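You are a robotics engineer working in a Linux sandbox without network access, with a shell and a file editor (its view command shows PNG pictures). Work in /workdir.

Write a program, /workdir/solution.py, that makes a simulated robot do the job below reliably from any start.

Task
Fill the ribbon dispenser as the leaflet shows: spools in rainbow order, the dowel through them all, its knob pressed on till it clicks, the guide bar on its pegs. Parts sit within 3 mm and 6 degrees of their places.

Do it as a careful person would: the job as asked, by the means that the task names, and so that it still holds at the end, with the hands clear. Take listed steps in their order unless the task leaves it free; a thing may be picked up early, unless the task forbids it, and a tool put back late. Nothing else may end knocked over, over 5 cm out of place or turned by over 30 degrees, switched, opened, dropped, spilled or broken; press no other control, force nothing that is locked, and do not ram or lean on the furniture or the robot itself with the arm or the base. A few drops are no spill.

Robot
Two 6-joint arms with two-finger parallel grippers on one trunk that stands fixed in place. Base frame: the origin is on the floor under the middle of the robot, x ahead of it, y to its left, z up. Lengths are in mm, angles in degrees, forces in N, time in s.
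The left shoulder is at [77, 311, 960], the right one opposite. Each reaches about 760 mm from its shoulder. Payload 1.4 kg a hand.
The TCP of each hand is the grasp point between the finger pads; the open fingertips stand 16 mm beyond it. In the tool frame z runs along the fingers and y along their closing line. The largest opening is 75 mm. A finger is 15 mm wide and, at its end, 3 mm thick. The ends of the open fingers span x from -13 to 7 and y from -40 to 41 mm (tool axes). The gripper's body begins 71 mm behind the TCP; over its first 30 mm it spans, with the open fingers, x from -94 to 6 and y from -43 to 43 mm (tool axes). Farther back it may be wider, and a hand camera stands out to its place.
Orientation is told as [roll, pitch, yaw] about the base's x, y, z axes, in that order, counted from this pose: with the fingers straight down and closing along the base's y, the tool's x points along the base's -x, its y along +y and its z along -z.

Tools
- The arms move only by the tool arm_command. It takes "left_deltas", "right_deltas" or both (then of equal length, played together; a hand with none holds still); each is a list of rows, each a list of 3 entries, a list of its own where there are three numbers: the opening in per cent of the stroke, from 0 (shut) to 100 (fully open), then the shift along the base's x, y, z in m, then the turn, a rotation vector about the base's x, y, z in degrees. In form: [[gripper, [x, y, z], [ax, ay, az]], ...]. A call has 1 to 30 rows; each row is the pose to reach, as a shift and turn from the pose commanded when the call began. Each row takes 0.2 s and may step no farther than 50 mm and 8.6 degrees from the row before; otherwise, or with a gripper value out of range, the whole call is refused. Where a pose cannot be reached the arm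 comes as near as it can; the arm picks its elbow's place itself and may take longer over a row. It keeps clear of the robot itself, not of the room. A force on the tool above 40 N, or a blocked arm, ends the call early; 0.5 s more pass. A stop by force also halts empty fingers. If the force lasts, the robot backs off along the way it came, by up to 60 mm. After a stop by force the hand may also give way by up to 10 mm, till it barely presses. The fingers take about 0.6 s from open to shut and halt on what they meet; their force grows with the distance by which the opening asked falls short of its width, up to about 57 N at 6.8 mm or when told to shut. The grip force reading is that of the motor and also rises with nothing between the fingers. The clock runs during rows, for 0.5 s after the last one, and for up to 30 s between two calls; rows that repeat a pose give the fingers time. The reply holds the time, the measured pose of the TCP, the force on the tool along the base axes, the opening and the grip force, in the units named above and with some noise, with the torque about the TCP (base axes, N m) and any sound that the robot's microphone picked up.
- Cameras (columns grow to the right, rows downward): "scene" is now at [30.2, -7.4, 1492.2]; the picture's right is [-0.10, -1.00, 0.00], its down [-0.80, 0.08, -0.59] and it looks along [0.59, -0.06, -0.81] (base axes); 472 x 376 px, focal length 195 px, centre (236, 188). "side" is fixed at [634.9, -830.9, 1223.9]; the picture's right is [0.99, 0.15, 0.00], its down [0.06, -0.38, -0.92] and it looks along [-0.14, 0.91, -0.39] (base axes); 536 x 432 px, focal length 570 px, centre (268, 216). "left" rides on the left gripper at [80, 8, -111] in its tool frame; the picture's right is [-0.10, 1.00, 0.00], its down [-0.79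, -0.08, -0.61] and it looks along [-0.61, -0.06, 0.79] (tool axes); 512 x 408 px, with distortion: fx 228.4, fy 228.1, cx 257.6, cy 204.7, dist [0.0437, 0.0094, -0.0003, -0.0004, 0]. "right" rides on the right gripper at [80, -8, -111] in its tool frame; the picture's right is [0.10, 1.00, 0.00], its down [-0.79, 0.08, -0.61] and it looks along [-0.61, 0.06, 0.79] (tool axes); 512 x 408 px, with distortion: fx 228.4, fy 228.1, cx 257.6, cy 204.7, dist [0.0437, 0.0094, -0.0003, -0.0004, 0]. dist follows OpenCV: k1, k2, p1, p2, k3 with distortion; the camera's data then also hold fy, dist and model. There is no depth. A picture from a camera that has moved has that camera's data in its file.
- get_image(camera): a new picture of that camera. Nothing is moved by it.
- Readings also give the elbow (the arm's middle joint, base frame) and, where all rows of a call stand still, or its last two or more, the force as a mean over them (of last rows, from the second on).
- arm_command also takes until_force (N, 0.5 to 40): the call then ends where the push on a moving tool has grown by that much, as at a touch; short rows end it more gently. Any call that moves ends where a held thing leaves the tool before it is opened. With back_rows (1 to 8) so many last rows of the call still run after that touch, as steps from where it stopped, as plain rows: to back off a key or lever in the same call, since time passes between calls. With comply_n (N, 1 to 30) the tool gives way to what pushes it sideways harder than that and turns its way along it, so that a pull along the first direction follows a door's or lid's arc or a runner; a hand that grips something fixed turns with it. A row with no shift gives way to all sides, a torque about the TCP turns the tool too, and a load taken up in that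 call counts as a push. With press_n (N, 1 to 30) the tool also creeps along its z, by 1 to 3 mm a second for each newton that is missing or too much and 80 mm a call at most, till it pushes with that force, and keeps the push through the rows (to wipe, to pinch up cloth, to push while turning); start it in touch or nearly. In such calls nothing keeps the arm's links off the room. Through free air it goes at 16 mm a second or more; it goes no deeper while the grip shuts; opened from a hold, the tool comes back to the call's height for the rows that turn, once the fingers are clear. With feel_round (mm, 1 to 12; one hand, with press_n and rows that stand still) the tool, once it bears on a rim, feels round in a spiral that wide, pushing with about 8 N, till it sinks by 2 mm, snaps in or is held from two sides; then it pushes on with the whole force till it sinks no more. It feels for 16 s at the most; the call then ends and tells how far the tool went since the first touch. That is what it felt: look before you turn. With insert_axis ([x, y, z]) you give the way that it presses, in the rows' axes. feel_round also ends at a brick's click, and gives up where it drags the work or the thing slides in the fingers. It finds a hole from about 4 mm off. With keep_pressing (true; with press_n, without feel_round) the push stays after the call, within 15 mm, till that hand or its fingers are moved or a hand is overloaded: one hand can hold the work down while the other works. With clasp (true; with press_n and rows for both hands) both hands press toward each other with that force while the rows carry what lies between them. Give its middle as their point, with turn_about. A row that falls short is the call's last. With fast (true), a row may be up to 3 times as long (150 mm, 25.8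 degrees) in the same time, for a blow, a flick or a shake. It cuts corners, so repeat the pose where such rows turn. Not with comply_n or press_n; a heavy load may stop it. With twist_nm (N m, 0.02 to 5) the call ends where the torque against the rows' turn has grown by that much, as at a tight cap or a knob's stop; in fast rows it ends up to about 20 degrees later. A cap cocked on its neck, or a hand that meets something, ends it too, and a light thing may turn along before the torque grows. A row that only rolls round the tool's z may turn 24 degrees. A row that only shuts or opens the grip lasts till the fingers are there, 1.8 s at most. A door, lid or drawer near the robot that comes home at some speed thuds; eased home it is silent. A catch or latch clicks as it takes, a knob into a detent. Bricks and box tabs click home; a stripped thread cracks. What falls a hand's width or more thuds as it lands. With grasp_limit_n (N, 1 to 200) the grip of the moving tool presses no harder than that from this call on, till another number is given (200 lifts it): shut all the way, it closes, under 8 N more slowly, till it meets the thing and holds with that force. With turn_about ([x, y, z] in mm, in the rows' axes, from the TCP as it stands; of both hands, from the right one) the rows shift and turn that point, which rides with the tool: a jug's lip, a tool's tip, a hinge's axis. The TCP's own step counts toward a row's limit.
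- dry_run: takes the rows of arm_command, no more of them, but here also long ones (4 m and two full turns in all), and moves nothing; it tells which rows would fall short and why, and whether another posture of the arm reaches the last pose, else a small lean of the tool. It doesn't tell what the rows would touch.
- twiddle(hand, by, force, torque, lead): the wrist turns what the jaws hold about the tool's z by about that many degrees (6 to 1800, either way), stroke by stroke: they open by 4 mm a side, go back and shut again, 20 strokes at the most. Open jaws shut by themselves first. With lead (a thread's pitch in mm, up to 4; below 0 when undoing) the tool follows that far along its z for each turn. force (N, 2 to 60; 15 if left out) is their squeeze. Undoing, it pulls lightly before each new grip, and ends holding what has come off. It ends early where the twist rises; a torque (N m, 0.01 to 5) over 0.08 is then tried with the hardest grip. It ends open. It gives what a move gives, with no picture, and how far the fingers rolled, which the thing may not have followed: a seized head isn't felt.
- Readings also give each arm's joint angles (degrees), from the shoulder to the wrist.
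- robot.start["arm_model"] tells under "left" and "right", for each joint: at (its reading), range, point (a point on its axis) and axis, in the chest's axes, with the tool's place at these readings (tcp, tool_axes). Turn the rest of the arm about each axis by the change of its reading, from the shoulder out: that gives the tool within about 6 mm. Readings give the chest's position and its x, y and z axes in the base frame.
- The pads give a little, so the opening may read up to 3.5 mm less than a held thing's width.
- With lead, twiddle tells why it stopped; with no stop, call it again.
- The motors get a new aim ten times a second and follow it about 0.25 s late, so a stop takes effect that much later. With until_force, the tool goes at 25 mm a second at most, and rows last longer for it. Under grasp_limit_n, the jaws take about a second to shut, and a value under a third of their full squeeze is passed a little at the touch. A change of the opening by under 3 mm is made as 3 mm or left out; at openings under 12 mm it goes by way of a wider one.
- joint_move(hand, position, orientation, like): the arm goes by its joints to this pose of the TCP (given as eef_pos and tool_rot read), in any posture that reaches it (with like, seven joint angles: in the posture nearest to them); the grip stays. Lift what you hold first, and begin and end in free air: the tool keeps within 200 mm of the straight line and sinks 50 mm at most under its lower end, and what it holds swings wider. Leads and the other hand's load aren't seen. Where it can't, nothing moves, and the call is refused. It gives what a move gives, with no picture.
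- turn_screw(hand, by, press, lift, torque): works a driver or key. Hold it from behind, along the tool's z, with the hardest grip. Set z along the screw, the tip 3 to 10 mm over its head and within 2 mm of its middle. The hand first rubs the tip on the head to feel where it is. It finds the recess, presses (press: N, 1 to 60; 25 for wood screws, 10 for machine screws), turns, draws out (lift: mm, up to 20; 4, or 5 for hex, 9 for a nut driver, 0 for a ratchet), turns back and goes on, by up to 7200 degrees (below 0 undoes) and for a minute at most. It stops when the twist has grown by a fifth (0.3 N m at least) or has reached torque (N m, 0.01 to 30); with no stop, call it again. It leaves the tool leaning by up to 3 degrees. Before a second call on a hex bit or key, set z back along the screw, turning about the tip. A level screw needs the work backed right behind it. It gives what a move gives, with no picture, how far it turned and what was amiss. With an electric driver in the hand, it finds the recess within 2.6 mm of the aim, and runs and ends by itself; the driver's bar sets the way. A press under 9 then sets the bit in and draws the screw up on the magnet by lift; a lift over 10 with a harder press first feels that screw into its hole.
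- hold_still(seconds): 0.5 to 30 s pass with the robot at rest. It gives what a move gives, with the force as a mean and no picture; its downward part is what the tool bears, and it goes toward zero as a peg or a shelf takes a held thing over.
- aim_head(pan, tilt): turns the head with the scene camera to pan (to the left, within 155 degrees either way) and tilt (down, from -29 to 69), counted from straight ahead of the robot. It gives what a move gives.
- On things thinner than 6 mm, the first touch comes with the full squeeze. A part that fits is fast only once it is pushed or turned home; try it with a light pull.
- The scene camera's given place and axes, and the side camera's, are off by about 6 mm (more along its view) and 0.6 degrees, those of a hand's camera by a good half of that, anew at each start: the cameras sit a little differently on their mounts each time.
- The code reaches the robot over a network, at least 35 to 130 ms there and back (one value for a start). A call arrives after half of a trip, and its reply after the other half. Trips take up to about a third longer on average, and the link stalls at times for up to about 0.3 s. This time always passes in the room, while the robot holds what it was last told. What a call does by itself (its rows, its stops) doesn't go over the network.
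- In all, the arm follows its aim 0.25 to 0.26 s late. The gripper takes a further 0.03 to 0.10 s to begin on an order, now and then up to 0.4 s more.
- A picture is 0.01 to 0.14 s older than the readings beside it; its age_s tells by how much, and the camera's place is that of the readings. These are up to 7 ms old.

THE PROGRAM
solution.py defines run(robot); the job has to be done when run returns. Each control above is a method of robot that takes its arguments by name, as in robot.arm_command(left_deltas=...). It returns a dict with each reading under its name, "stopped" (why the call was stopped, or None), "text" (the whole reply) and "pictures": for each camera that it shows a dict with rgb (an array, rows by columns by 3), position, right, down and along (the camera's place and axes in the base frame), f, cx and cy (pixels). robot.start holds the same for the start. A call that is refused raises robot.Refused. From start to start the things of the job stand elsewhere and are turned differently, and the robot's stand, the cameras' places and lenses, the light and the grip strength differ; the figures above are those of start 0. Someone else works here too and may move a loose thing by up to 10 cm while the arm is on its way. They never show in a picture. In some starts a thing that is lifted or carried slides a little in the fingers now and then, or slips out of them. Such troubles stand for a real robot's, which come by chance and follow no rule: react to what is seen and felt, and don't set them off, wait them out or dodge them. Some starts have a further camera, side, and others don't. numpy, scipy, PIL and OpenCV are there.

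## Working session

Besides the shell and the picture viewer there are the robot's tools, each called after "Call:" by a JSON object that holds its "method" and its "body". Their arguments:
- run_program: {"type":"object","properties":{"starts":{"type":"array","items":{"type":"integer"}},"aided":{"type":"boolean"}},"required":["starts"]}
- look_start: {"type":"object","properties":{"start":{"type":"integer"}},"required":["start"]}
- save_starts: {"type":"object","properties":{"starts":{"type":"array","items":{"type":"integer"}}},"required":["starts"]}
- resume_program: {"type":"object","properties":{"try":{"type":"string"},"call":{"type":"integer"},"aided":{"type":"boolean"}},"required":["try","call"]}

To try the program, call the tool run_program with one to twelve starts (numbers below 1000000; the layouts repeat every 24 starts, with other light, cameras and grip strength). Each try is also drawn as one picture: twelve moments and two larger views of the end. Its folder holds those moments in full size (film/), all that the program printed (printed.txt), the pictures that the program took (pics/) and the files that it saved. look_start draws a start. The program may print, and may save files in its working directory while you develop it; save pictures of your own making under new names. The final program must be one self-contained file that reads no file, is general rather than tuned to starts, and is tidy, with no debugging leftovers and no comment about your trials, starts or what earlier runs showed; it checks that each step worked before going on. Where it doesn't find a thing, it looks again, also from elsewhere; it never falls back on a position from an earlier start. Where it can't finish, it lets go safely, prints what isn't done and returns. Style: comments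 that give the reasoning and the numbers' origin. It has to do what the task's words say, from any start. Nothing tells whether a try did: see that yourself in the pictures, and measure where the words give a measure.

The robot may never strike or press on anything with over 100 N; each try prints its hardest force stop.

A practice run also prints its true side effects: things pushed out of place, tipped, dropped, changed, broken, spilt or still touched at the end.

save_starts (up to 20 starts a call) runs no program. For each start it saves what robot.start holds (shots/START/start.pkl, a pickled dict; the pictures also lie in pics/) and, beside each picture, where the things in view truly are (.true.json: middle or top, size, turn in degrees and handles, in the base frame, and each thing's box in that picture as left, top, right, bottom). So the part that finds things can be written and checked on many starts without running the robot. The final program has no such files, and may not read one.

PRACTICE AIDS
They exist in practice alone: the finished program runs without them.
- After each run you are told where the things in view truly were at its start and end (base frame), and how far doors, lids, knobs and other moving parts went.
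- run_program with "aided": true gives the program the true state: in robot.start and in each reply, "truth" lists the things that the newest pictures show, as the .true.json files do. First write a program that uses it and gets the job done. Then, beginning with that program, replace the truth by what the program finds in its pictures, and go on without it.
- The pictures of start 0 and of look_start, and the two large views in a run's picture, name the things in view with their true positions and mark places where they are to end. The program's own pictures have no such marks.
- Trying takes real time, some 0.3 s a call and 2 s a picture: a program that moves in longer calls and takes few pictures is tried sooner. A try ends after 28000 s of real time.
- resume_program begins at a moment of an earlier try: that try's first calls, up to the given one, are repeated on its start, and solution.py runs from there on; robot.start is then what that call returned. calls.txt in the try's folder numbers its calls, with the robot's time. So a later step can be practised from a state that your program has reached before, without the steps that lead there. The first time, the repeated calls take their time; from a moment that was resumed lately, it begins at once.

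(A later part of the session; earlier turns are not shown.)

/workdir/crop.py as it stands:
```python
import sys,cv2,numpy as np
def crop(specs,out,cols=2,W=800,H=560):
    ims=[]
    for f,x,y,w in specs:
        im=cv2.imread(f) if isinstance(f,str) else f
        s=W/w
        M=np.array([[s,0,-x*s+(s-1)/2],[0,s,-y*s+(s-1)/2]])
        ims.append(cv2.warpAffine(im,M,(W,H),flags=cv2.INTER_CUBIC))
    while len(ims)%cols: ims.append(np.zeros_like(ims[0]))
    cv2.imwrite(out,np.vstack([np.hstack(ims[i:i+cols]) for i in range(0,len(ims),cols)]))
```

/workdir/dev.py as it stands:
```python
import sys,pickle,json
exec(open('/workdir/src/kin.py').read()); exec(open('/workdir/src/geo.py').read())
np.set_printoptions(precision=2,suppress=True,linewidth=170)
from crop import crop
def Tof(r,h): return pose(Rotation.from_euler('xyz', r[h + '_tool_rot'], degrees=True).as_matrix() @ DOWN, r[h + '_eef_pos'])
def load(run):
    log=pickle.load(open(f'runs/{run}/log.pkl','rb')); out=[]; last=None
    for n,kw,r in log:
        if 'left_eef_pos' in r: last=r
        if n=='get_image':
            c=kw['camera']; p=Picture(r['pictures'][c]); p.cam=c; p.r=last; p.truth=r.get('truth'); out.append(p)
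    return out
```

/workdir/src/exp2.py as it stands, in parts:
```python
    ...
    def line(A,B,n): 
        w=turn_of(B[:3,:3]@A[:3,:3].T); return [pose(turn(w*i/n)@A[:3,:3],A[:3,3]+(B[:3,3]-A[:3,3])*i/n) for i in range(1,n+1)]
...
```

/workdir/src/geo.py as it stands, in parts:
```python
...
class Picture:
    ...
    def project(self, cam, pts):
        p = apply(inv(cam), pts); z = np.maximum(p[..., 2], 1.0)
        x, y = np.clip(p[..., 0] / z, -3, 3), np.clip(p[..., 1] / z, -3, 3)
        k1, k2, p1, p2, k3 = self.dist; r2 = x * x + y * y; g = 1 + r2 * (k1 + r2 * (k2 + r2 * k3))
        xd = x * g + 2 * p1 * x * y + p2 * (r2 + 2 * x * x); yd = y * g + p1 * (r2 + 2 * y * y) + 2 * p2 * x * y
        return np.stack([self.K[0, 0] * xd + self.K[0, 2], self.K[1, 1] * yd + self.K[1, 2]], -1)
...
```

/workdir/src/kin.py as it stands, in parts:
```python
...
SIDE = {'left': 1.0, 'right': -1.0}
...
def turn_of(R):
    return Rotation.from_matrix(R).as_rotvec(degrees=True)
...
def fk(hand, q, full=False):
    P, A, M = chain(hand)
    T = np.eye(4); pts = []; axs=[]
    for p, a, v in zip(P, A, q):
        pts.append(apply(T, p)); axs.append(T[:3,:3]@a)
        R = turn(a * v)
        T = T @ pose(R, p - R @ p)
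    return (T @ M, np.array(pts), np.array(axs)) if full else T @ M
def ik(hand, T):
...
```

```bash
cd /workdir; cat > t.py <<'E'
from dev import *
log=pickle.load(open('runs/008_start0/log.pkl','rb'))
sg=np.array([1,1,-1,1,1,1.])
Q0={'left':np.array([-5,45,62,40,80,10.]),'right':np.array([15,25,85,45,100,-30.])}
for n,kw,r in log[1:]:
    if 'tag' in r and r['tag'] and (r['tag']!='pre'):
        print('%-9s %5.2f'%(r['tag'],(r['cmd']['left']-Q0['left'])[0]),*[(ik(h,Tof(r,h))-Q0[h])*sg if r['tag'][:2] in('st','pu') and r['tag'][:4]!='step' else (ik(h,Tof(r,h))-r['cmd'][h])*sg for h in SIDE])
E
python3 t.py
```

```text
stair     -0.07 [0.09 0.75 0.64 0.45 0.34 0.14] [0.05 0.56 0.4  0.58 0.11 0.26]
stair     -0.14 [0.08 0.6  0.63 0.4  0.37 0.11] [-0.02  0.56  0.34  0.52  0.08  0.19]
stair     -0.21 [0.08 0.57 0.58 0.38 0.37 0.11] [-0.16 -0.14 -0.56 -0.47 -0.08 -0.21]
stair     -0.28 [-0.07  0.   -0.42 -0.53 -0.03 -0.23] [-0.27 -0.07 -0.45 -0.4  -0.21 -0.3 ]
stair     -0.35 [-0.25  0.05 -0.42 -0.45 -0.15 -0.37] [-0.24 -0.1  -0.53 -0.49 -0.11 -0.28]
stair     -0.42 [-0.23 -0.07 -0.58 -0.6  -0.12 -0.37] [-0.35 -0.11 -0.49 -0.41 -0.25 -0.37]
stair     -0.49 [-0.24  0.04 -0.4  -0.44 -0.14 -0.36] [-0.43 -0.06 -0.38 -0.28 -0.23 -0.47]
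stair     -0.56 [-0.37  0.   -0.5  -0.57 -0.2  -0.48] [-0.5  -0.06 -0.39 -0.3  -0.26 -0.53]
stair     -0.63 [-0.4   0.09 -0.34 -0.4  -0.23 -0.5 ] [-0.5  -0.19 -0.6  -0.56 -0.4  -0.58]
stair     -0.70 [-0.37 -0.05 -0.53 -0.56 -0.14 -0.4 ] [-0.58 -0.22 -0.61 -0.54 -0.39 -0.57]
stair     -0.77 [-0.5  -0.65 -1.34 -1.28 -0.27 -0.47] [-0.58 -0.22 -0.61 -0.54 -0.39 -0.57]
stair     -0.84 [-0.54 -0.58 -1.34 -1.33 -0.2  -0.51] [-0.59 -0.45 -0.57 -0.48 -0.4  -0.53]
stair     -0.91 [-0.54 -0.58 -1.34 -1.33 -0.2  -0.51] [-0.78 -0.45 -0.55 -0.47 -0.44 -0.62]
stair     -0.98 [-0.59 -0.52 -1.18 -1.12 -0.24 -0.54] [-0.8  -0.62 -0.81 -0.87 -0.76 -0.93]
stair     -1.05 [-0.79 -0.56 -1.26 -1.06 -0.41 -0.61] [-0.81 -0.75 -0.93 -0.86 -0.77 -0.94]
stair     -1.12 [-0.82 -0.8  -1.35 -1.38 -0.56 -0.85] [-0.92 -0.67 -0.84 -0.81 -0.9  -1.03]
stair     -1.19 [-0.84 -0.79 -1.36 -1.4  -0.57 -0.87] [-1.06 -0.97 -1.22 -1.21 -1.02 -1.1 ]
stair     -1.26 [-1.02 -0.72 -0.89 -0.98 -0.77 -1.02] [-1.11 -0.96 -1.23 -1.24 -1.04 -1.14]
stair     -1.33 [-1.05 -0.82 -1.09 -1.18 -0.77 -1.06] [-1.09 -0.96 -1.24 -1.25 -1.04 -1.13]
stair     -1.40 [-1.03 -0.83 -1.   -0.98 -0.68 -1.03] [-1.28 -0.97 -1.27 -1.27 -1.07 -1.21]
stair     -1.47 [-1.24 -1.21 -1.28 -1.34 -1.13 -1.42] [-1.32 -1.12 -1.31 -1.27 -1.18 -1.31]
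stair     -1.54 [-1.2  -1.2  -1.37 -1.46 -1.05 -1.31] [-1.34 -1.06 -1.21 -1.15 -1.14 -1.35]
stair     -1.47 [-1.27 -1.37 -1.63 -1.42 -1.16 -1.44] [-1.36 -1.14 -1.31 -1.26 -1.2  -1.35]
stair     -1.40 [-1.21 -1.4  -1.87 -1.63 -1.13 -1.39] [-1.29 -1.13 -1.28 -1.22 -1.17 -1.28]
stair     -1.33 [-1.18 -1.46 -1.62 -1.14 -1.14 -1.34] [-1.3  -1.13 -1.31 -1.25 -1.18 -1.3 ]
stair     -1.26 [-1.11 -1.3  -1.47 -1.04 -1.07 -1.36] [-1.25 -1.11 -1.27 -1.23 -1.15 -1.25]
stair     -1.19 [-1.16 -1.42 -1.7  -1.34 -1.17 -1.42] [-1.24 -1.09 -1.22 -1.2  -1.15 -1.24]
stair     -1.12 [-1.13 -1.43 -1.74 -1.38 -1.15 -1.39] [-1.25 -1.09 -1.22 -1.2  -1.15 -1.25]
stair     -1.05 [-1.05 -1.42 -1.45 -1.11 -1.11 -1.32] [-1.19 -1.11 -1.25 -1.21 -1.17 -1.28]
stair     -0.98 [-1.05 -1.42 -1.45 -1.11 -1.11 -1.32] [-1.08 -1.02 -1.12 -1.   -1.03 -1.23]
stair     -0.91 [-1.05 -1.42 -1.45 -1.11 -1.11 -1.32] [-1.08 -1.11 -1.25 -1.14 -1.12 -1.3 ]
stair     -0.84 [-0.92 -1.01 -0.66 -0.46 -0.77 -1.03] [-1.08 -1.11 -1.25 -1.14 -1.12 -1.3 ]
stair     -0.77 [-0.97 -0.95 -0.65 -0.52 -0.9  -1.06] [-1.08 -1.11 -1.25 -1.14 -1.12 -1.3 ]
stair     -0.70 [-0.86 -1.06 -0.87 -0.75 -0.82 -0.98] [-1.04 -1.11 -1.26 -1.14 -1.1  -1.26]
stair     -0.63 [-0.73 -1.07 -0.85 -0.73 -0.75 -0.87] [-0.88 -1.08 -1.26 -1.15 -1.03 -1.12]
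stair     -0.56 [-0.73 -1.07 -0.87 -0.75 -0.75 -0.87] [-0.67 -1.02 -1.22 -1.03 -0.54 -0.72]
stair     -0.49 [-0.74 -1.09 -1.07 -0.94 -0.76 -0.88] [-0.62 -0.97 -1.13 -0.98 -0.52 -0.67]
stair     -0.42 [-0.58 -1.   -1.12 -0.99 -0.58 -0.73] [-0.45 -0.97 -1.24 -1.07 -0.44 -0.51]
stair     -0.35 [-0.52 -0.63 -0.64 -0.58 -0.65 -0.74] [-0.39 -0.94 -1.27 -1.11 -0.42 -0.46]
stair     -0.28 [-0.51 -0.64 -0.65 -0.58 -0.65 -0.73] [-0.39 -0.98 -1.33 -1.13 -0.42 -0.46]
stair     -0.21 [-0.45 -0.37 -0.13 -0.29 -0.36 -0.41] [-0.49 -0.4  -0.36 -0.38 -0.36 -0.33]
stair     -0.14 [-0.37 -0.44 -0.32 -0.4  -0.32 -0.35] [-0.35 -0.34 -0.36 -0.36 -0.34 -0.4 ]
stair     -0.07 [-0.26 -0.36 -0.19 -0.38 -0.26 -0.26] [-0.25 -0.34 -0.31 -0.37 -0.35 -0.29]
stair     -0.00 [-0.21 -0.47 -0.34 -0.41 -0.28 -0.29] [-0.14 -0.31 -0.32 -0.4  -0.3  -0.19]
stair      0.07 [-0.1  -0.43 -0.35 -0.37 -0.14 -0.2 ] [-0.14 -0.31 -0.32 -0.4  -0.3  -0.19]
stair      0.14 [-0.02 -0.31 -0.26 -0.29 -0.17 -0.2 ] [-0.06  0.13  0.28  0.24 -0.12 -0.22]
stair      0.21 [-0.01 -0.42 -0.44 -0.45 -0.15 -0.2 ] [ 0.01 -0.1  -0.05  0.04 -0.18 -0.23]
stair      0.28 [ 0.14 -0.21 -0.29 -0.27  0.09  0.12] [ 0.03 -0.02  0.07  0.17 -0.12 -0.23]
stair      0.35 [ 0.14 -0.27 -0.35 -0.27  0.09  0.12] [ 0.04 -0.05  0.04  0.14 -0.25 -0.19]
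stair      0.42 [ 0.23 -0.23 -0.29 -0.26  0.14  0.2 ] [0.31 0.02 0.17 0.22 0.3  0.29]
stair      0.49 [ 0.23 -0.23 -0.31 -0.28  0.14  0.2 ] [0.34 0.15 0.16 0.17 0.36 0.29]
stair      0.56 [ 0.41 -0.14 -0.19 -0.18  0.22  0.36] [0.35 0.13 0.11 0.14 0.36 0.3 ]
stair      0.63 [ 0.54 -0.05 -0.17 -0.08  0.46  0.66] [0.57 0.22 0.17 0.23 0.5  0.48]
stair      0.70 [0.52 0.06 0.03 0.11 0.44 0.66] [0.57 0.22 0.17 0.23 0.5  0.48]
stair      0.77 [ 0.5   0.02 -0.24 -0.13  0.43  0.64] [0.63 0.66 0.78 0.83 0.53 0.47]
stair      0.84 [ 0.49  0.04 -0.22 -0.11  0.37  0.55] [0.63 0.66 0.79 0.85 0.53 0.47]
stair      0.91 [ 0.54  0.2  -0.1   0.03  0.36  0.61] [0.78 0.75 0.82 0.88 0.6  0.5 ]
stair      0.98 [0.53 0.36 0.08 0.05 0.35 0.6 ] [0.78 0.75 0.84 0.9  0.6  0.5 ]
step0.2    0.78 [-0.34 -0.34 -0.28 -0.27 -0.49 -0.24] [-0.02 -0.02  0.08  0.14 -0.15 -0.21]
step0.2    0.58 [-0.15  0.06  0.33  0.13 -0.3  -0.05] [ 0.09  0.08  0.16  0.18  0.06 -0.08]
step0.2    0.38 [-0.08  0.28  0.58  0.35 -0.06  0.21] [ 0.15  0.3   0.45  0.55  0.16 -0.03]
step0.2    0.18 [ 0.04  0.35 -0.18 -0.47  0.19  0.4 ] [0.2  0.25 0.03 0.06 0.15 0.22]
step0.2   -0.02 [ 0.13  0.57  0.13 -0.16  0.32  0.51] [0.2  0.29 0.06 0.16 0.35 0.22]
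step0.2   -0.22 [0.16 0.75 0.33 0.01 0.19 0.3 ] [0.25 0.35 0.25 0.38 0.45 0.31]
step0.2   -0.42 [ 0.19  0.36 -0.37 -0.6   0.39  0.48] [ 0.18  0.08 -0.19  0.08  0.26  0.04]
step0.2   -0.62 [ 0.17  0.65 -0.08 -0.28  0.3   0.41] [ 0.2   0.22 -0.07  0.22  0.39  0.08]
step0.2   -0.42 [-0.05  0.36 -0.42 -0.59 -0.    0.02] [ 0.02 -0.02 -0.35 -0.01  0.2  -0.1 ]
step0.2   -0.22 [-0.12  0.24 -0.34 -0.29 -0.13 -0.12] [-0.02 -0.18 -0.52 -0.23 -0.02 -0.34]
step0.2   -0.02 [-0.3   0.07 -0.52 -0.49 -0.33 -0.31] [-0.11 -0.36 -0.5  -0.09 -0.05  0.03]
step0.2    0.18 [-0.31 -0.17 -0.66 -0.59 -0.22  0.01] [-0.22 -0.57 -0.79 -0.38 -0.34 -0.06]
step0.2    0.38 [-0.41 -0.05  0.2   0.14 -0.46 -0.18] [-0.32 -0.63 -0.9  -0.56 -0.28 -0.32]
step0.2    0.58 [-0.29 -0.22  0.02 -0.2  -0.52 -0.2 ] [-0.29 -0.84 -1.07 -0.76 -0.33 -0.4 ]
step0.2    0.78 [-0.29 -0.53 -0.4  -0.54 -0.61 -0.22] [-0.11 -0.37 -0.61 -0.45 -0.27 -0.44]
step0.2    0.98 [-0.26 -0.33 -0.33 -0.39 -0.22 -0.29] [-0.19 -0.46 -0.73 -0.52 -0.42 -0.45]
step0.4    0.58 [-0.03  0.11  0.48  0.28  0.22  0.13] [ 0.08 -0.11 -0.28 -0.01 -0.03 -0.08]
step0.4    0.18 [ 0.21  0.44  0.33 -0.04  0.32  0.1 ] [ 0.11  0.27 -0.08 -0.09  0.12  0.14]
step0.4   -0.22 [0.1  0.69 0.34 0.26 0.48 0.16] [ 0.16  0.15 -0.22 -0.1   0.18  0.3 ]
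step0.4   -0.62 [0.05 0.88 0.85 0.65 0.45 0.06] [ 0.22  0.09 -0.19 -0.09  0.21  0.19]
step0.4   -1.02 [0.08 0.55 0.26 0.23 0.39 0.  ] [0.26 0.46 0.27 0.48 0.42 0.25]
step0.4   -1.42 [ 0.13  0.32 -0.02  0.21  0.66  0.24] [ 0.04  0.14  0.03  0.33  0.09 -0.14]
step0.4   -1.82 [0.15 0.57 0.21 0.29 0.25 0.22] [0.22 0.36 0.14 0.49 0.25 0.2 ]
step0.4   -2.22 [ 0.12  0.   -0.5  -0.23  0.02  0.2 ] [ 0.34  0.28 -0.08 -0.03  0.39  0.1 ]
step0.4   -1.82 [-0.07 -0.19 -0.53 -0.18 -0.26 -0.08] [ 0.19 -0.12 -0.53 -0.31  0.07 -0.09]
step0.4   -1.42 [-0.26 -0.45 -0.45 -0.22 -0.29 -0.05] [-0.1  -0.54 -0.92 -0.65 -0.24  0.  ]
step0.4   -1.02 [-0.2  -0.85 -1.11 -0.94 -0.48 -0.14] [-0.04 -0.56 -0.74 -0.42 -0.37 -0.15]
step0.4   -0.62 [-0.2  -0.83 -1.25 -0.95 -0.39 -0.07] [-0.14 -0.35 -0.47 -0.33 -0.27 -0.02]
step0.4   -0.22 [-0.07 -0.5  -0.81 -0.69  0.16 -0.08] [-0.2  -0.53 -0.72 -0.39 -0.46 -0.28]
step0.4    0.18 [-0.15 -0.51 -0.73 -0.85 -0.16 -0.27] [-0.02 -0.32 -0.18 -0.04 -0.12 -0.09]
step0.4    0.58 [-0.13 -0.33 -0.6  -0.73 -0.08 -0.17] [-0.22 -0.69 -0.58 -0.44 -0.44 -0.31]
step0.4    0.98 [-0.17 -0.19 -0.1  -0.2  -0.24 -0.28] [-0.11 -0.61 -0.74 -0.4  -0.31 -0.08]
step0.8    0.18 [0.14 0.87 1.   0.48 0.13 0.08] [ 0.21  0.13 -0.1  -0.15  0.19  0.35]
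step0.8   -0.62 [0.07 0.72 0.46 0.37 0.16 0.08] [0.3  0.36 0.15 0.23 0.39 0.2 ]
step0.8   -1.42 [0.01 0.98 0.64 0.26 0.19 0.16] [ 0.11  0.1  -0.12  0.03  0.15  0.05]
step0.8   -2.22 [0.02 0.98 1.   0.71 0.16 0.23] [ 0.19  0.41  0.24  0.3   0.07 -0.01]
step0.8   -3.02 [0.04 1.27 1.58 0.94 0.19 0.22] [0.36 0.37 0.01 0.23 0.67 0.32]
step0.8   -2.22 [-0.35  0.45  0.19 -0.33 -0.34 -0.14] [-0.02 -0.4  -0.75 -0.46 -0.02 -0.09]
step0.8   -1.42 [-0.2  -0.27 -0.25 -0.31 -0.33 -0.  ] [-0.13 -0.62 -0.85 -0.63 -0.21 -0.  ]
step0.8   -0.62 [-0.16 -0.25 -0.27 -0.33 -0.36 -0.1 ] [-0.19 -0.5  -0.87 -0.78 -0.43 -0.41]
step0.8    0.18 [-0.2  -0.45 -0.44 -0.63 -0.12 -0.23] [ 0.04 -0.25 -0.57 -0.61  0.03 -0.15]
step0.8    0.98 [-0.08 -0.57 -0.84 -0.6  -0.09 -0.03] [ 0.02 -0.13 -0.43 -0.47  0.01 -0.01]
ramp0.1   -0.00 [-0.22 -0.39 -0.29 -0.3  -0.31 -0.11] [-0.32 -0.32 -0.5  -0.54 -0.46 -0.35]
ramp0.1   -0.00 [-0.29 -0.4  -0.61 -0.59 -0.5  -0.25] [-0.3  -0.44 -0.51 -0.16 -0.23 -0.21]
ramp0.1   -0.00 [-0.23 -0.44 -0.87 -0.69 -0.29 -0.19] [-0.42 -0.61 -0.59 -0.53 -0.6  -0.39]
ramp0.1   -0.00 [ 0.16  0.35 -0.15 -0.12  0.15  0.29] [ 0.23  0.2  -0.1   0.07  0.36  0.25]
ramp0.1   -0.00 [ 0.16  0.33 -0.02 -0.11  0.54  0.34] [ 0.22  0.48  0.09  0.1   0.32 -0.08]
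ramp0.1   -0.00 [ 0.15  0.15 -0.63 -0.68  0.51  0.41] [ 0.18  0.26 -0.18 -0.16  0.08 -0.04]
ramp0.3   -0.00 [-0.13 -0.18 -0.25 -0.41 -0.02 -0.13] [-0.11 -0.4  -0.66 -0.63 -0.2  -0.29]
ramp0.3   -0.00 [-0.18 -0.75 -0.94 -0.93 -0.08 -0.21] [-0.37 -0.22 -0.24 -0.23 -0.44 -0.22]
ramp0.3   -0.00 [-0.31 -0.26 -0.33 -0.71 -0.11 -0.22] [-0.09 -0.48 -0.73 -0.62 -0.24 -0.06]
ramp0.3   -0.00 [ 0.13  0.25 -0.28 -0.28  0.31  0.15] [ 0.19  0.34 -0.12 -0.12  0.21  0.25]
ramp0.3   -0.00 [ 0.08  0.26 -0.56 -0.26  0.18  0.06] [0.25 0.48 0.04 0.11 0.46 0.23]
ramp0.3   -0.00 [ 0.03  0.42 -0.23 -0.06  0.26  0.37] [0.24 0.49 0.48 0.48 0.19 0.28]
ramp1     -0.00 [-0.26 -0.86 -1.11 -0.87 -0.2  -0.35] [ 0.04 -0.66 -0.81 -0.54 -0.05 -0.16]
ramp1     -0.00 [-0.31 -0.72 -0.7  -0.78 -0.35 -0.5 ] [-0.16 -0.67 -0.97 -0.67 -0.18 -0.24]
ramp1     -0.00 [-0.27 -0.16 -0.01 -0.57 -0.13 -0.29] [-0.05 -0.45 -0.59 -0.26 -0.17  0.04]
ramp1     -0.00 [-0.19  0.71 -0.11 -0.13  0.23 -0.  ] [0.2  0.44 0.2  0.31 0.22 0.21]
ramp1     -0.00 [-0.    0.57  0.11  0.15  0.34 -0.02] [0.13 0.34 0.17 0.02 0.22 0.2 ]
ramp1     -0.00 [ 0.19  0.73 -0.02  0.08  0.55  0.43] [ 0.01  0.84  0.81  0.66  0.23 -0.  ]
pulse0.2  -0.00 [ 0.12  0.5  -0.2  -0.16  0.46  0.34] [0.01 0.57 0.3  0.34 0.18 0.02]
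pulse0.3  -0.00 [ 0.08  0.46 -0.17 -0.29  0.48  0.29] [0.11 0.6  0.3  0.3  0.18 0.02]
pulse0.4  -0.00 [ 0.12  0.39 -0.16 -0.31  0.36  0.22] [0.11 0.4  0.09 0.25 0.27 0.01]
pulse0.5  -0.00 [ 0.16  0.33 -0.36 -0.59  0.36  0.34] [ 0.09  0.35 -0.02  0.25  0.22  0.09]
pulse0.6  -0.00 [ 0.05  0.24 -0.11 -0.23  0.3   0.24] [0.1  0.34 0.06 0.21 0.26 0.11]
pulse0.7  -0.00 [0.04 0.19 0.02 0.08 0.32 0.16] [ 0.13  0.3   0.04 -0.06  0.22  0.2 ]
pulse0.8  -0.00 [ 0.01  0.28 -0.06 -0.21  0.28  0.21] [ 0.1   0.27 -0.05 -0.13  0.21  0.17]
pulse0.9  -0.00 [0.14 0.25 0.28 0.06 0.16 0.14] [0.15 0.49 0.24 0.1  0.23 0.3 ]
pulse1.0  -0.00 [ 0.22  0.33  0.18 -0.05  0.39  0.39] [ 0.25  0.26 -0.03  0.01  0.11  0.03]
pulse1.1  -0.00 [0.32 0.44 0.35 0.17 0.46 0.58] [ 0.32  0.08 -0.43 -0.24  0.31 -0.05]
pulse1.2  -0.00 [0.34 0.65 0.81 0.53 0.4  0.52] [0.32 0.29 0.15 0.28 0.26 0.25]
pulse1.3  -0.00 [ 0.25  0.02 -0.7  -0.59  0.25  0.52] [0.13 0.32 0.27 0.31 0.06 0.11]
pulse1.4  -0.00 [ 0.11 -0.34 -1.72 -1.07  0.29  0.31] [0.32 0.58 0.73 0.57 0.27 0.25]
pulse-0.2 -0.00 [ 0.1  -0.34 -1.73 -1.09  0.29  0.3 ] [0.27 0.49 0.33 0.36 0.33 0.28]
pulse-0.3 -0.00 [ 0.1  -0.39 -0.96 -0.86  0.3   0.25] [ 0.1   0.17 -0.32 -0.25  0.12  0.18]
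pulse-0.4 -0.00 [ 0.09 -0.37 -0.82 -0.63  0.27  0.25] [ 0.08  0.15 -0.25 -0.1   0.12  0.05]
pulse-0.5 -0.00 [ 0.01 -0.37 -0.8  -0.58  0.12  0.01] [-0.05  0.04 -0.25  0.01 -0.16 -0.03]
pulse-0.6 -0.00 [-0.02 -0.29 -0.52 -0.58  0.04 -0.03] [-0.07 -0.02 -0.3  -0.13 -0.17 -0.13]
pulse-0.7 -0.00 [-0.06 -0.43 -1.02 -0.71 -0.12 -0.21] [-0.12 -0.05 -0.33 -0.27 -0.15 -0.16]
pulse-0.8 -0.00 [-0.17 -0.04  0.15 -0.25  0.03 -0.09] [-0.13 -0.2  -0.27 -0.08 -0.24 -0.05]
pulse-0.9 -0.00 [-0.18  0.02  0.15 -0.25 -0.05 -0.36] [-0.05 -0.25 -0.53 -0.46 -0.03 -0.18]
pulse-1.0 -0.00 [-0.22 -0.09 -0.53 -0.72 -0.08 -0.38] [-0.12 -0.5  -0.93 -0.7  -0.16 -0.01]
pulse-1.1 -0.00 [-0.33 -0.24 -0.89 -0.8  -0.21 -0.55] [-0.16 -0.24 -0.29 -0.29  0.05 -0.2 ]
pulse-1.2 -0.00 [-0.33 -0.4  -0.68 -0.34 -0.23 -0.54] [-0.29 -0.23 -0.2  -0.09 -0.1  -0.12]
pulse-1.3 -0.00 [-0.33 -0.46 -0.85 -0.7  -0.13 -0.3 ] [-0.21 -0.46 -0.86 -0.7  -0.2  -0.09]
pulse-1.4 -0.00 [-0.18 -0.53 -0.8  -0.58  0.05 -0.17] [-0.27 -0.34 -0.37 -0.3  -0.14  0.03]
```

```bash
cd /workdir; cat > t.py <<'E'
from dev import *
log=pickle.load(open('runs/008_start0/log.pkl','rb'))
k=0
for n,kw,r in log[1:]:
    if 'tag' in r and r['tag'] in('stair','ramp0.3','ramp0.1'):
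        k+=1
        if 30<k<59: continue
        o=[]
        for h in SIDE:
            T=Tof(r,h); C=fk(h,r['cmd'][h]); o+=[T[:3,3]-C[:3,3],turn_of(T[:3,:3]@C[:3,:3].T)]
        print('%-7s'%r['tag'],r['clock'],*o[:2],np.delete(r['left_joint angles'],2),*o[2:],r['left_wrist_force'])
E
python3 t.py
```

```text
stair   9.2 [ 0.26 -0.48 -4.39] [0.17 0.69 0.24] [-4.9 45.7 61.5 40.4 80.4 10.1] [-0.89  0.41 -2.79] [-0.22  0.72 -0.25] [1.7, 0.1, 0.0]
stair   10.0 [ 0.55 -0.82 -3.35] [0.24 0.58 0.27] [-4.9 45.6 61.5 40.4 80.4 10.1] [-0.87  0.3  -3.17] [-0.27  0.77 -0.27] [1.1, -0.2, -0.1]
stair   10.7 [ 0.43 -1.35 -3.72] [0.25 0.66 0.29] [-4.9 45.6 61.5 40.4 80.4 10.1] [-0.54 -0.11 -2.05] [-0.16  0.12 -0.01] [0.5, -1.4, 0.3]
stair   11.5 [ 0.22 -1.38 -3.19] [ 0.16  0.2  -0.03] [-5.1 45.  62.4 39.5 79.9  9.8] [-0.31 -0.22 -2.33] [-0.14  0.24 -0.  ] [2.6, 1.2, 0.8]
stair   12.2 [-0.19 -0.41 -4.05] [ 0.15  0.38 -0.01] [-5.2 45.1 62.4 39.5 79.9  9.7] [-0.39  0.17 -2.51] [-0.25  0.22 -0.05] [1.3, -1.3, 0.7]
stair   13.0 [-0.2  -1.04 -4.12] [0.19 0.36 0.02] [-5.2 45.  62.4 39.5 79.9  9.7] [-0.46 -0.04 -2.58] [-0.23  0.34 -0.05] [0.8, -1.2, -0.2]
stair   13.8 [-0.2  -1.57 -4.68] [0.17 0.54 0.04] [-5.2 45.  62.4 39.5 79.9  9.7] [-0.43 -0.35 -2.66] [-0.35  0.45 -0.07] [0.9, 0.4, -0.2]
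stair   14.5 [-0.11 -0.9  -5.05] [0.21 0.53 0.07] [-5.4 45.  62.4 39.5 79.8  9.6] [-0.4  -0.46 -2.84] [-0.4   0.5  -0.09] [-0.9, 0.0, 0.0]
stair   15.3 [-0.22 -1.23 -5.52] [0.2  0.71 0.1 ] [-5.4 45.  62.4 39.5 79.8  9.6] [-0.37  0.33 -3.02] [-0.3   0.41 -0.01] [1.0, -0.4, -0.2]
stair   16.1 [-0.22 -1.86 -5.48] [0.24 0.7  0.22] [-5.4 45.  62.4 39.5 79.8  9.6] [-0.45  0.02 -3.1 ] [-0.35  0.46 -0.14] [0.8, 0.6, -0.9]
stair   16.8 [-0.33 -1.49 -3.95] [0.22 0.26 0.25] [-5.5 44.4 63.3 38.7 79.8  9.5] [-0.52  0.41 -3.28] [-0.39  0.51 -0.16] [3.3, -0.4, -0.1]
stair   17.6 [-0.23 -1.32 -4.92] [0.32 0.37 0.33] [-5.5 44.4 63.3 38.7 79.8  9.5] [-0.58  0.8  -1.56] [-0.36  0.35 -0.21] [1.3, 0.0, 0.2]
stair   18.4 [-0.23 -1.85 -5.28] [0.33 0.45 0.35] [-5.5 44.4 63.3 38.7 79.8  9.5] [-0.35 -0.21 -1.64] [-0.41  0.4  -0.33] [0.7, -0.2, 0.3]
stair   19.1 [-0.43 -2.08 -5.55] [0.31 0.63 0.38] [-5.6 44.4 63.3 38.8 79.7  9.5] [ 0.08  0.88 -1.72] [-0.24  0.24  0.04] [-0.5, 0.1, -0.6]
stair   19.9 [-1.03 -1.11 -6.02] [0.21 0.79 0.45] [-5.8 44.4 63.3 38.9 79.6  9.4] [-0.49  1.07 -1.6 ] [-0.28  0.29  0.02] [-0.2, -1.0, -0.4]
stair   20.6 [-0.03 -1.54 -4.18] [0.28 0.37 0.23] [-5.8 44.2 63.3 38.6 79.4  9.1] [-0.26  0.96 -1.99] [-0.26  0.41  0.03] [1.0, -0.7, 0.8]
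stair   21.4 [-0.03 -1.87 -4.65] [0.29 0.46 0.25] [-5.9 44.2 63.3 38.6 79.4  9.1] [-0.23  0.55 -1.67] [-0.16  0.18 -0.03] [-0.7, 0.3, -0.5]
stair   22.1 [ 0.17 -1.1  -3.42] [0.22 0.52 0.23] [-6.  44.2 63.  38.9 79.3  9. ] [-0.19  0.64 -1.95] [-0.2   0.23 -0.05] [-0.7, -0.9, 0.0]
stair   22.9 [ 0.17 -1.33 -3.79] [0.26 0.51 0.25] [-6.1 44.2 63.  38.9 79.3  9. ] [-0.26  1.13 -2.23] [-0.25  0.28 -0.07] [-1.5, 0.4, -0.9]
stair   23.6 [-0.22 -1.86 -3.95] [0.32 0.71 0.33] [-6.1 44.2 63.  39.1 79.3  8.9] [-0.12  0.13 -2.41] [-0.3   0.33 -0.19] [-0.3, 0.8, -0.3]
stair   24.7 [ 0.18 -1.29 -1.72] [0.23 0.24 0.  ] [-6.2 43.8 63.2 38.7 78.9  8.6] [-0.29  0.42 -1.8 ] [-0.27  0.31 -0.12] [2.9, 0.1, 0.4]
stair   25.5 [ 0.29 -2.02 -2.49] [0.24 0.33 0.13] [-6.2 43.9 63.2 38.7 78.9  8.6] [-0.35  0.51 -1.98] [-0.39  0.43 -0.14] [1.5, 0.6, 0.4]
stair   26.2 [-0.82 -1.19 -2.12] [0.2  0.34 0.  ] [-6.3 43.6 63.6 38.6 78.9  8.6] [-0.29  0.12 -1.7 ] [-0.27  0.31 -0.12] [0.8, 0.3, 0.4]
stair   27.0 [-0.92 -1.16 -2.55] [ 0.19  0.25 -0.03] [-6.2 43.6 63.8 38.5 78.9  8.6] [-0.32  0.23 -1.41] [-0.22  0.26 -0.09] [1.0, 0.2, 0.3]
stair   28.0 [-1.73 -1.13 -0.99] [ 0.12  0.36 -0.05] [-6.2 43.6 63.6 38.9 78.9  8.6] [-0.26 -0.27 -1.33] [-0.18  0.21 -0.07] [4.4, 0.1, 0.0]
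stair   28.7 [-1.63 -1.   -1.42] [ 0.17  0.4  -0.13] [-6.1 43.6 63.6 38.9 78.9  8.6] [-0.19 -0.26 -1.15] [-0.13  0.16 -0.05] [0.8, -0.1, 1.0]
stair   29.5 [-1.33 -0.17 -0.75] [ 0.13  0.1  -0.21] [-6.1 43.6 63.6 38.7 78.9  8.6] [-0.03 -0.55 -0.87] [-0.09  0.11 -0.02] [1.6, 0.6, -0.1]
stair   30.2 [-1.33  0.06 -0.48] [ 0.12  0.01 -0.23] [-6.1 43.6 63.6 38.7 78.9  8.7] [ 0.04 -1.04 -0.69] [-0.04  0.06 -0.  ] [-0.2, -0.7, -0.5]
stair   31.0 [-1.13 -0.11  1.08] [ 0.11 -0.08 -0.26] [-6.  43.6 63.4 39.  78.9  8.7] [ 0.01 -0.93 -0.5 ] [0.   0.01 0.12] [-0.9, -0.4, 0.5]
stair   31.8 [-1.13  0.42  1.45] [ 0.1  -0.16 -0.28] [-6.1 43.6 63.4 39.  78.9  8.7] [-0.32 -0.92 -0.42] [-0.09  0.1   0.14] [-1.5, -0.3, -0.6]
ramp0.1 101.5 [0.17 1.35 2.48] [-0.16 -0.43 -0.04] [-5.2 44.6 62.3 39.8 79.7  9.9] [ 0.38 -1.38 -0.01] [ 0.34 -0.23  0.19] [0.2, 0.1, -0.9]
ramp0.1 109.1 [-0.03  1.55  1.28] [-0.25 -0.45 -0.19] [-5.3 44.7 62.4 39.5 79.5  9.7] [-1.12 -2.18  0.49] [ 0.13 -0.02 -0.01] [-1.5, -0.3, -0.9]
ramp0.1 116.6 [-0.63  1.45  0.08] [-0.11 -0.31 -0.09] [-5.2 44.6 62.8 39.4 79.8  9.8] [ 0.08 -1.88  1.49] [ 0.49 -0.36  0.19] [-1.5, -0.7, 0.0]
ramp0.1 124.2 [-0.43 -1.35 -4.02] [-0.06  0.44  0.16] [-4.9 45.3 62.2 39.8 80.1 10.2] [-1.02  0.72 -1.91] [-0.3   0.26 -0.14] [0.8, -0.6, 0.2]
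ramp0.1 131.8 [ 0.17 -0.25 -3.22] [0.24 0.32 0.41] [-4.8 45.3 62.1 39.8 80.5 10.3] [-0.22  0.72 -2.91] [-0.44  0.4   0.16] [1.4, -0.2, 0.1]
ramp0.1 139.3 [-0.03 -0.35 -4.32] [0.19 0.2  0.46] [-4.9 45.2 62.5 39.4 80.4 10.4] [-0.42  1.12 -2.71] [-0.16  0.26  0.19] [1.5, 0.4, 1.2]
ramp0.3 143.4 [0.67 1.35 0.78] [ 0.08 -0.36  0.01] [-5.1 44.8 62.3 39.6 80.   9.9] [-0.12 -0.58 -0.01] [ 0.14 -0.29  0.23] [0.1, -0.2, -0.1]
ramp0.3 147.6 [0.27 1.65 2.78] [ 0.11 -0.76 -0.04] [-5.2 44.3 62.9 39.1 79.9  9.8] [ 0.28 -1.78  0.29] [ 0.34 -0.09  0.02] [-0.3, 0.5, 0.4]
ramp0.3 151.7 [1.47 2.95 1.58] [ 0.09 -0.67  0.06] [-5.3 44.8 62.3 39.4 79.9  9.8] [-0.62 -0.28  0.09] [ 0.28 -0.29  0.06] [-0.7, -0.4, 0.3]
ramp0.3 155.8 [-0.23 -0.45 -3.72] [0.16 0.29 0.16] [-4.9 45.3 62.1 39.8 80.3 10.1] [-0.42  1.02 -2.91] [-0.16  0.26 -0.11] [1.0, -0.6, -0.7]
ramp0.3 160.0 [-1.53 -0.45 -5.42] [0.08 0.58 0.06] [-4.9 45.3 62.4 39.9 80.2 10.1] [-0.62  0.72 -3.11] [-0.44  0.4  -0.14] [-2.0, -0.7, -0.4]
ramp0.3 164.1 [-1.03  0.05 -5.22] [-0.04  0.65  0.41] [-5.  45.4 62.2 40.  80.2 10.3] [-0.22  1.52 -1.41] [-0.17  0.4  -0.09] [-0.1, 0.1, 0.3]
```

```bash
cd /workdir; cat > t.py <<'E'
from dev import *
ims=[]
for s,z in ((14,893),(2,893),(16,740),(1,740)):
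    r=pickle.load(open(f'shots/{s}/start.pkl','rb')); p=Picture(r['pictures']['scene'])
    X,Y=np.meshgrid(np.arange(1000,-300,-2.),np.arange(1000,-700,-2.),indexing='ij')
    W=np.stack([X,Y,X*0+z],-1); uv=p.project(p.told,W).astype(np.float32)
    im=cv2.remap(p.rgb[...,::-1].copy(),uv,None,cv2.INTER_CUBIC)
    for x in range(-300,1000,100): cv2.line(im,(0,(1000-x)//2),(900,(1000-x)//2),(0,255,0) if x else (0,0,255),1)
    for y in range(-700,1000,100): cv2.line(im,((1000-y)//2,0),((1000-y)//2,700),(0,255,0) if y else (0,0,255),1)
    ims.append(im)
cv2.imwrite('pics/g.png',np.vstack([np.hstack(ims[:2]),np.hstack(ims[2:])]))
E
python3 t.py
```

```text
(no output)
```

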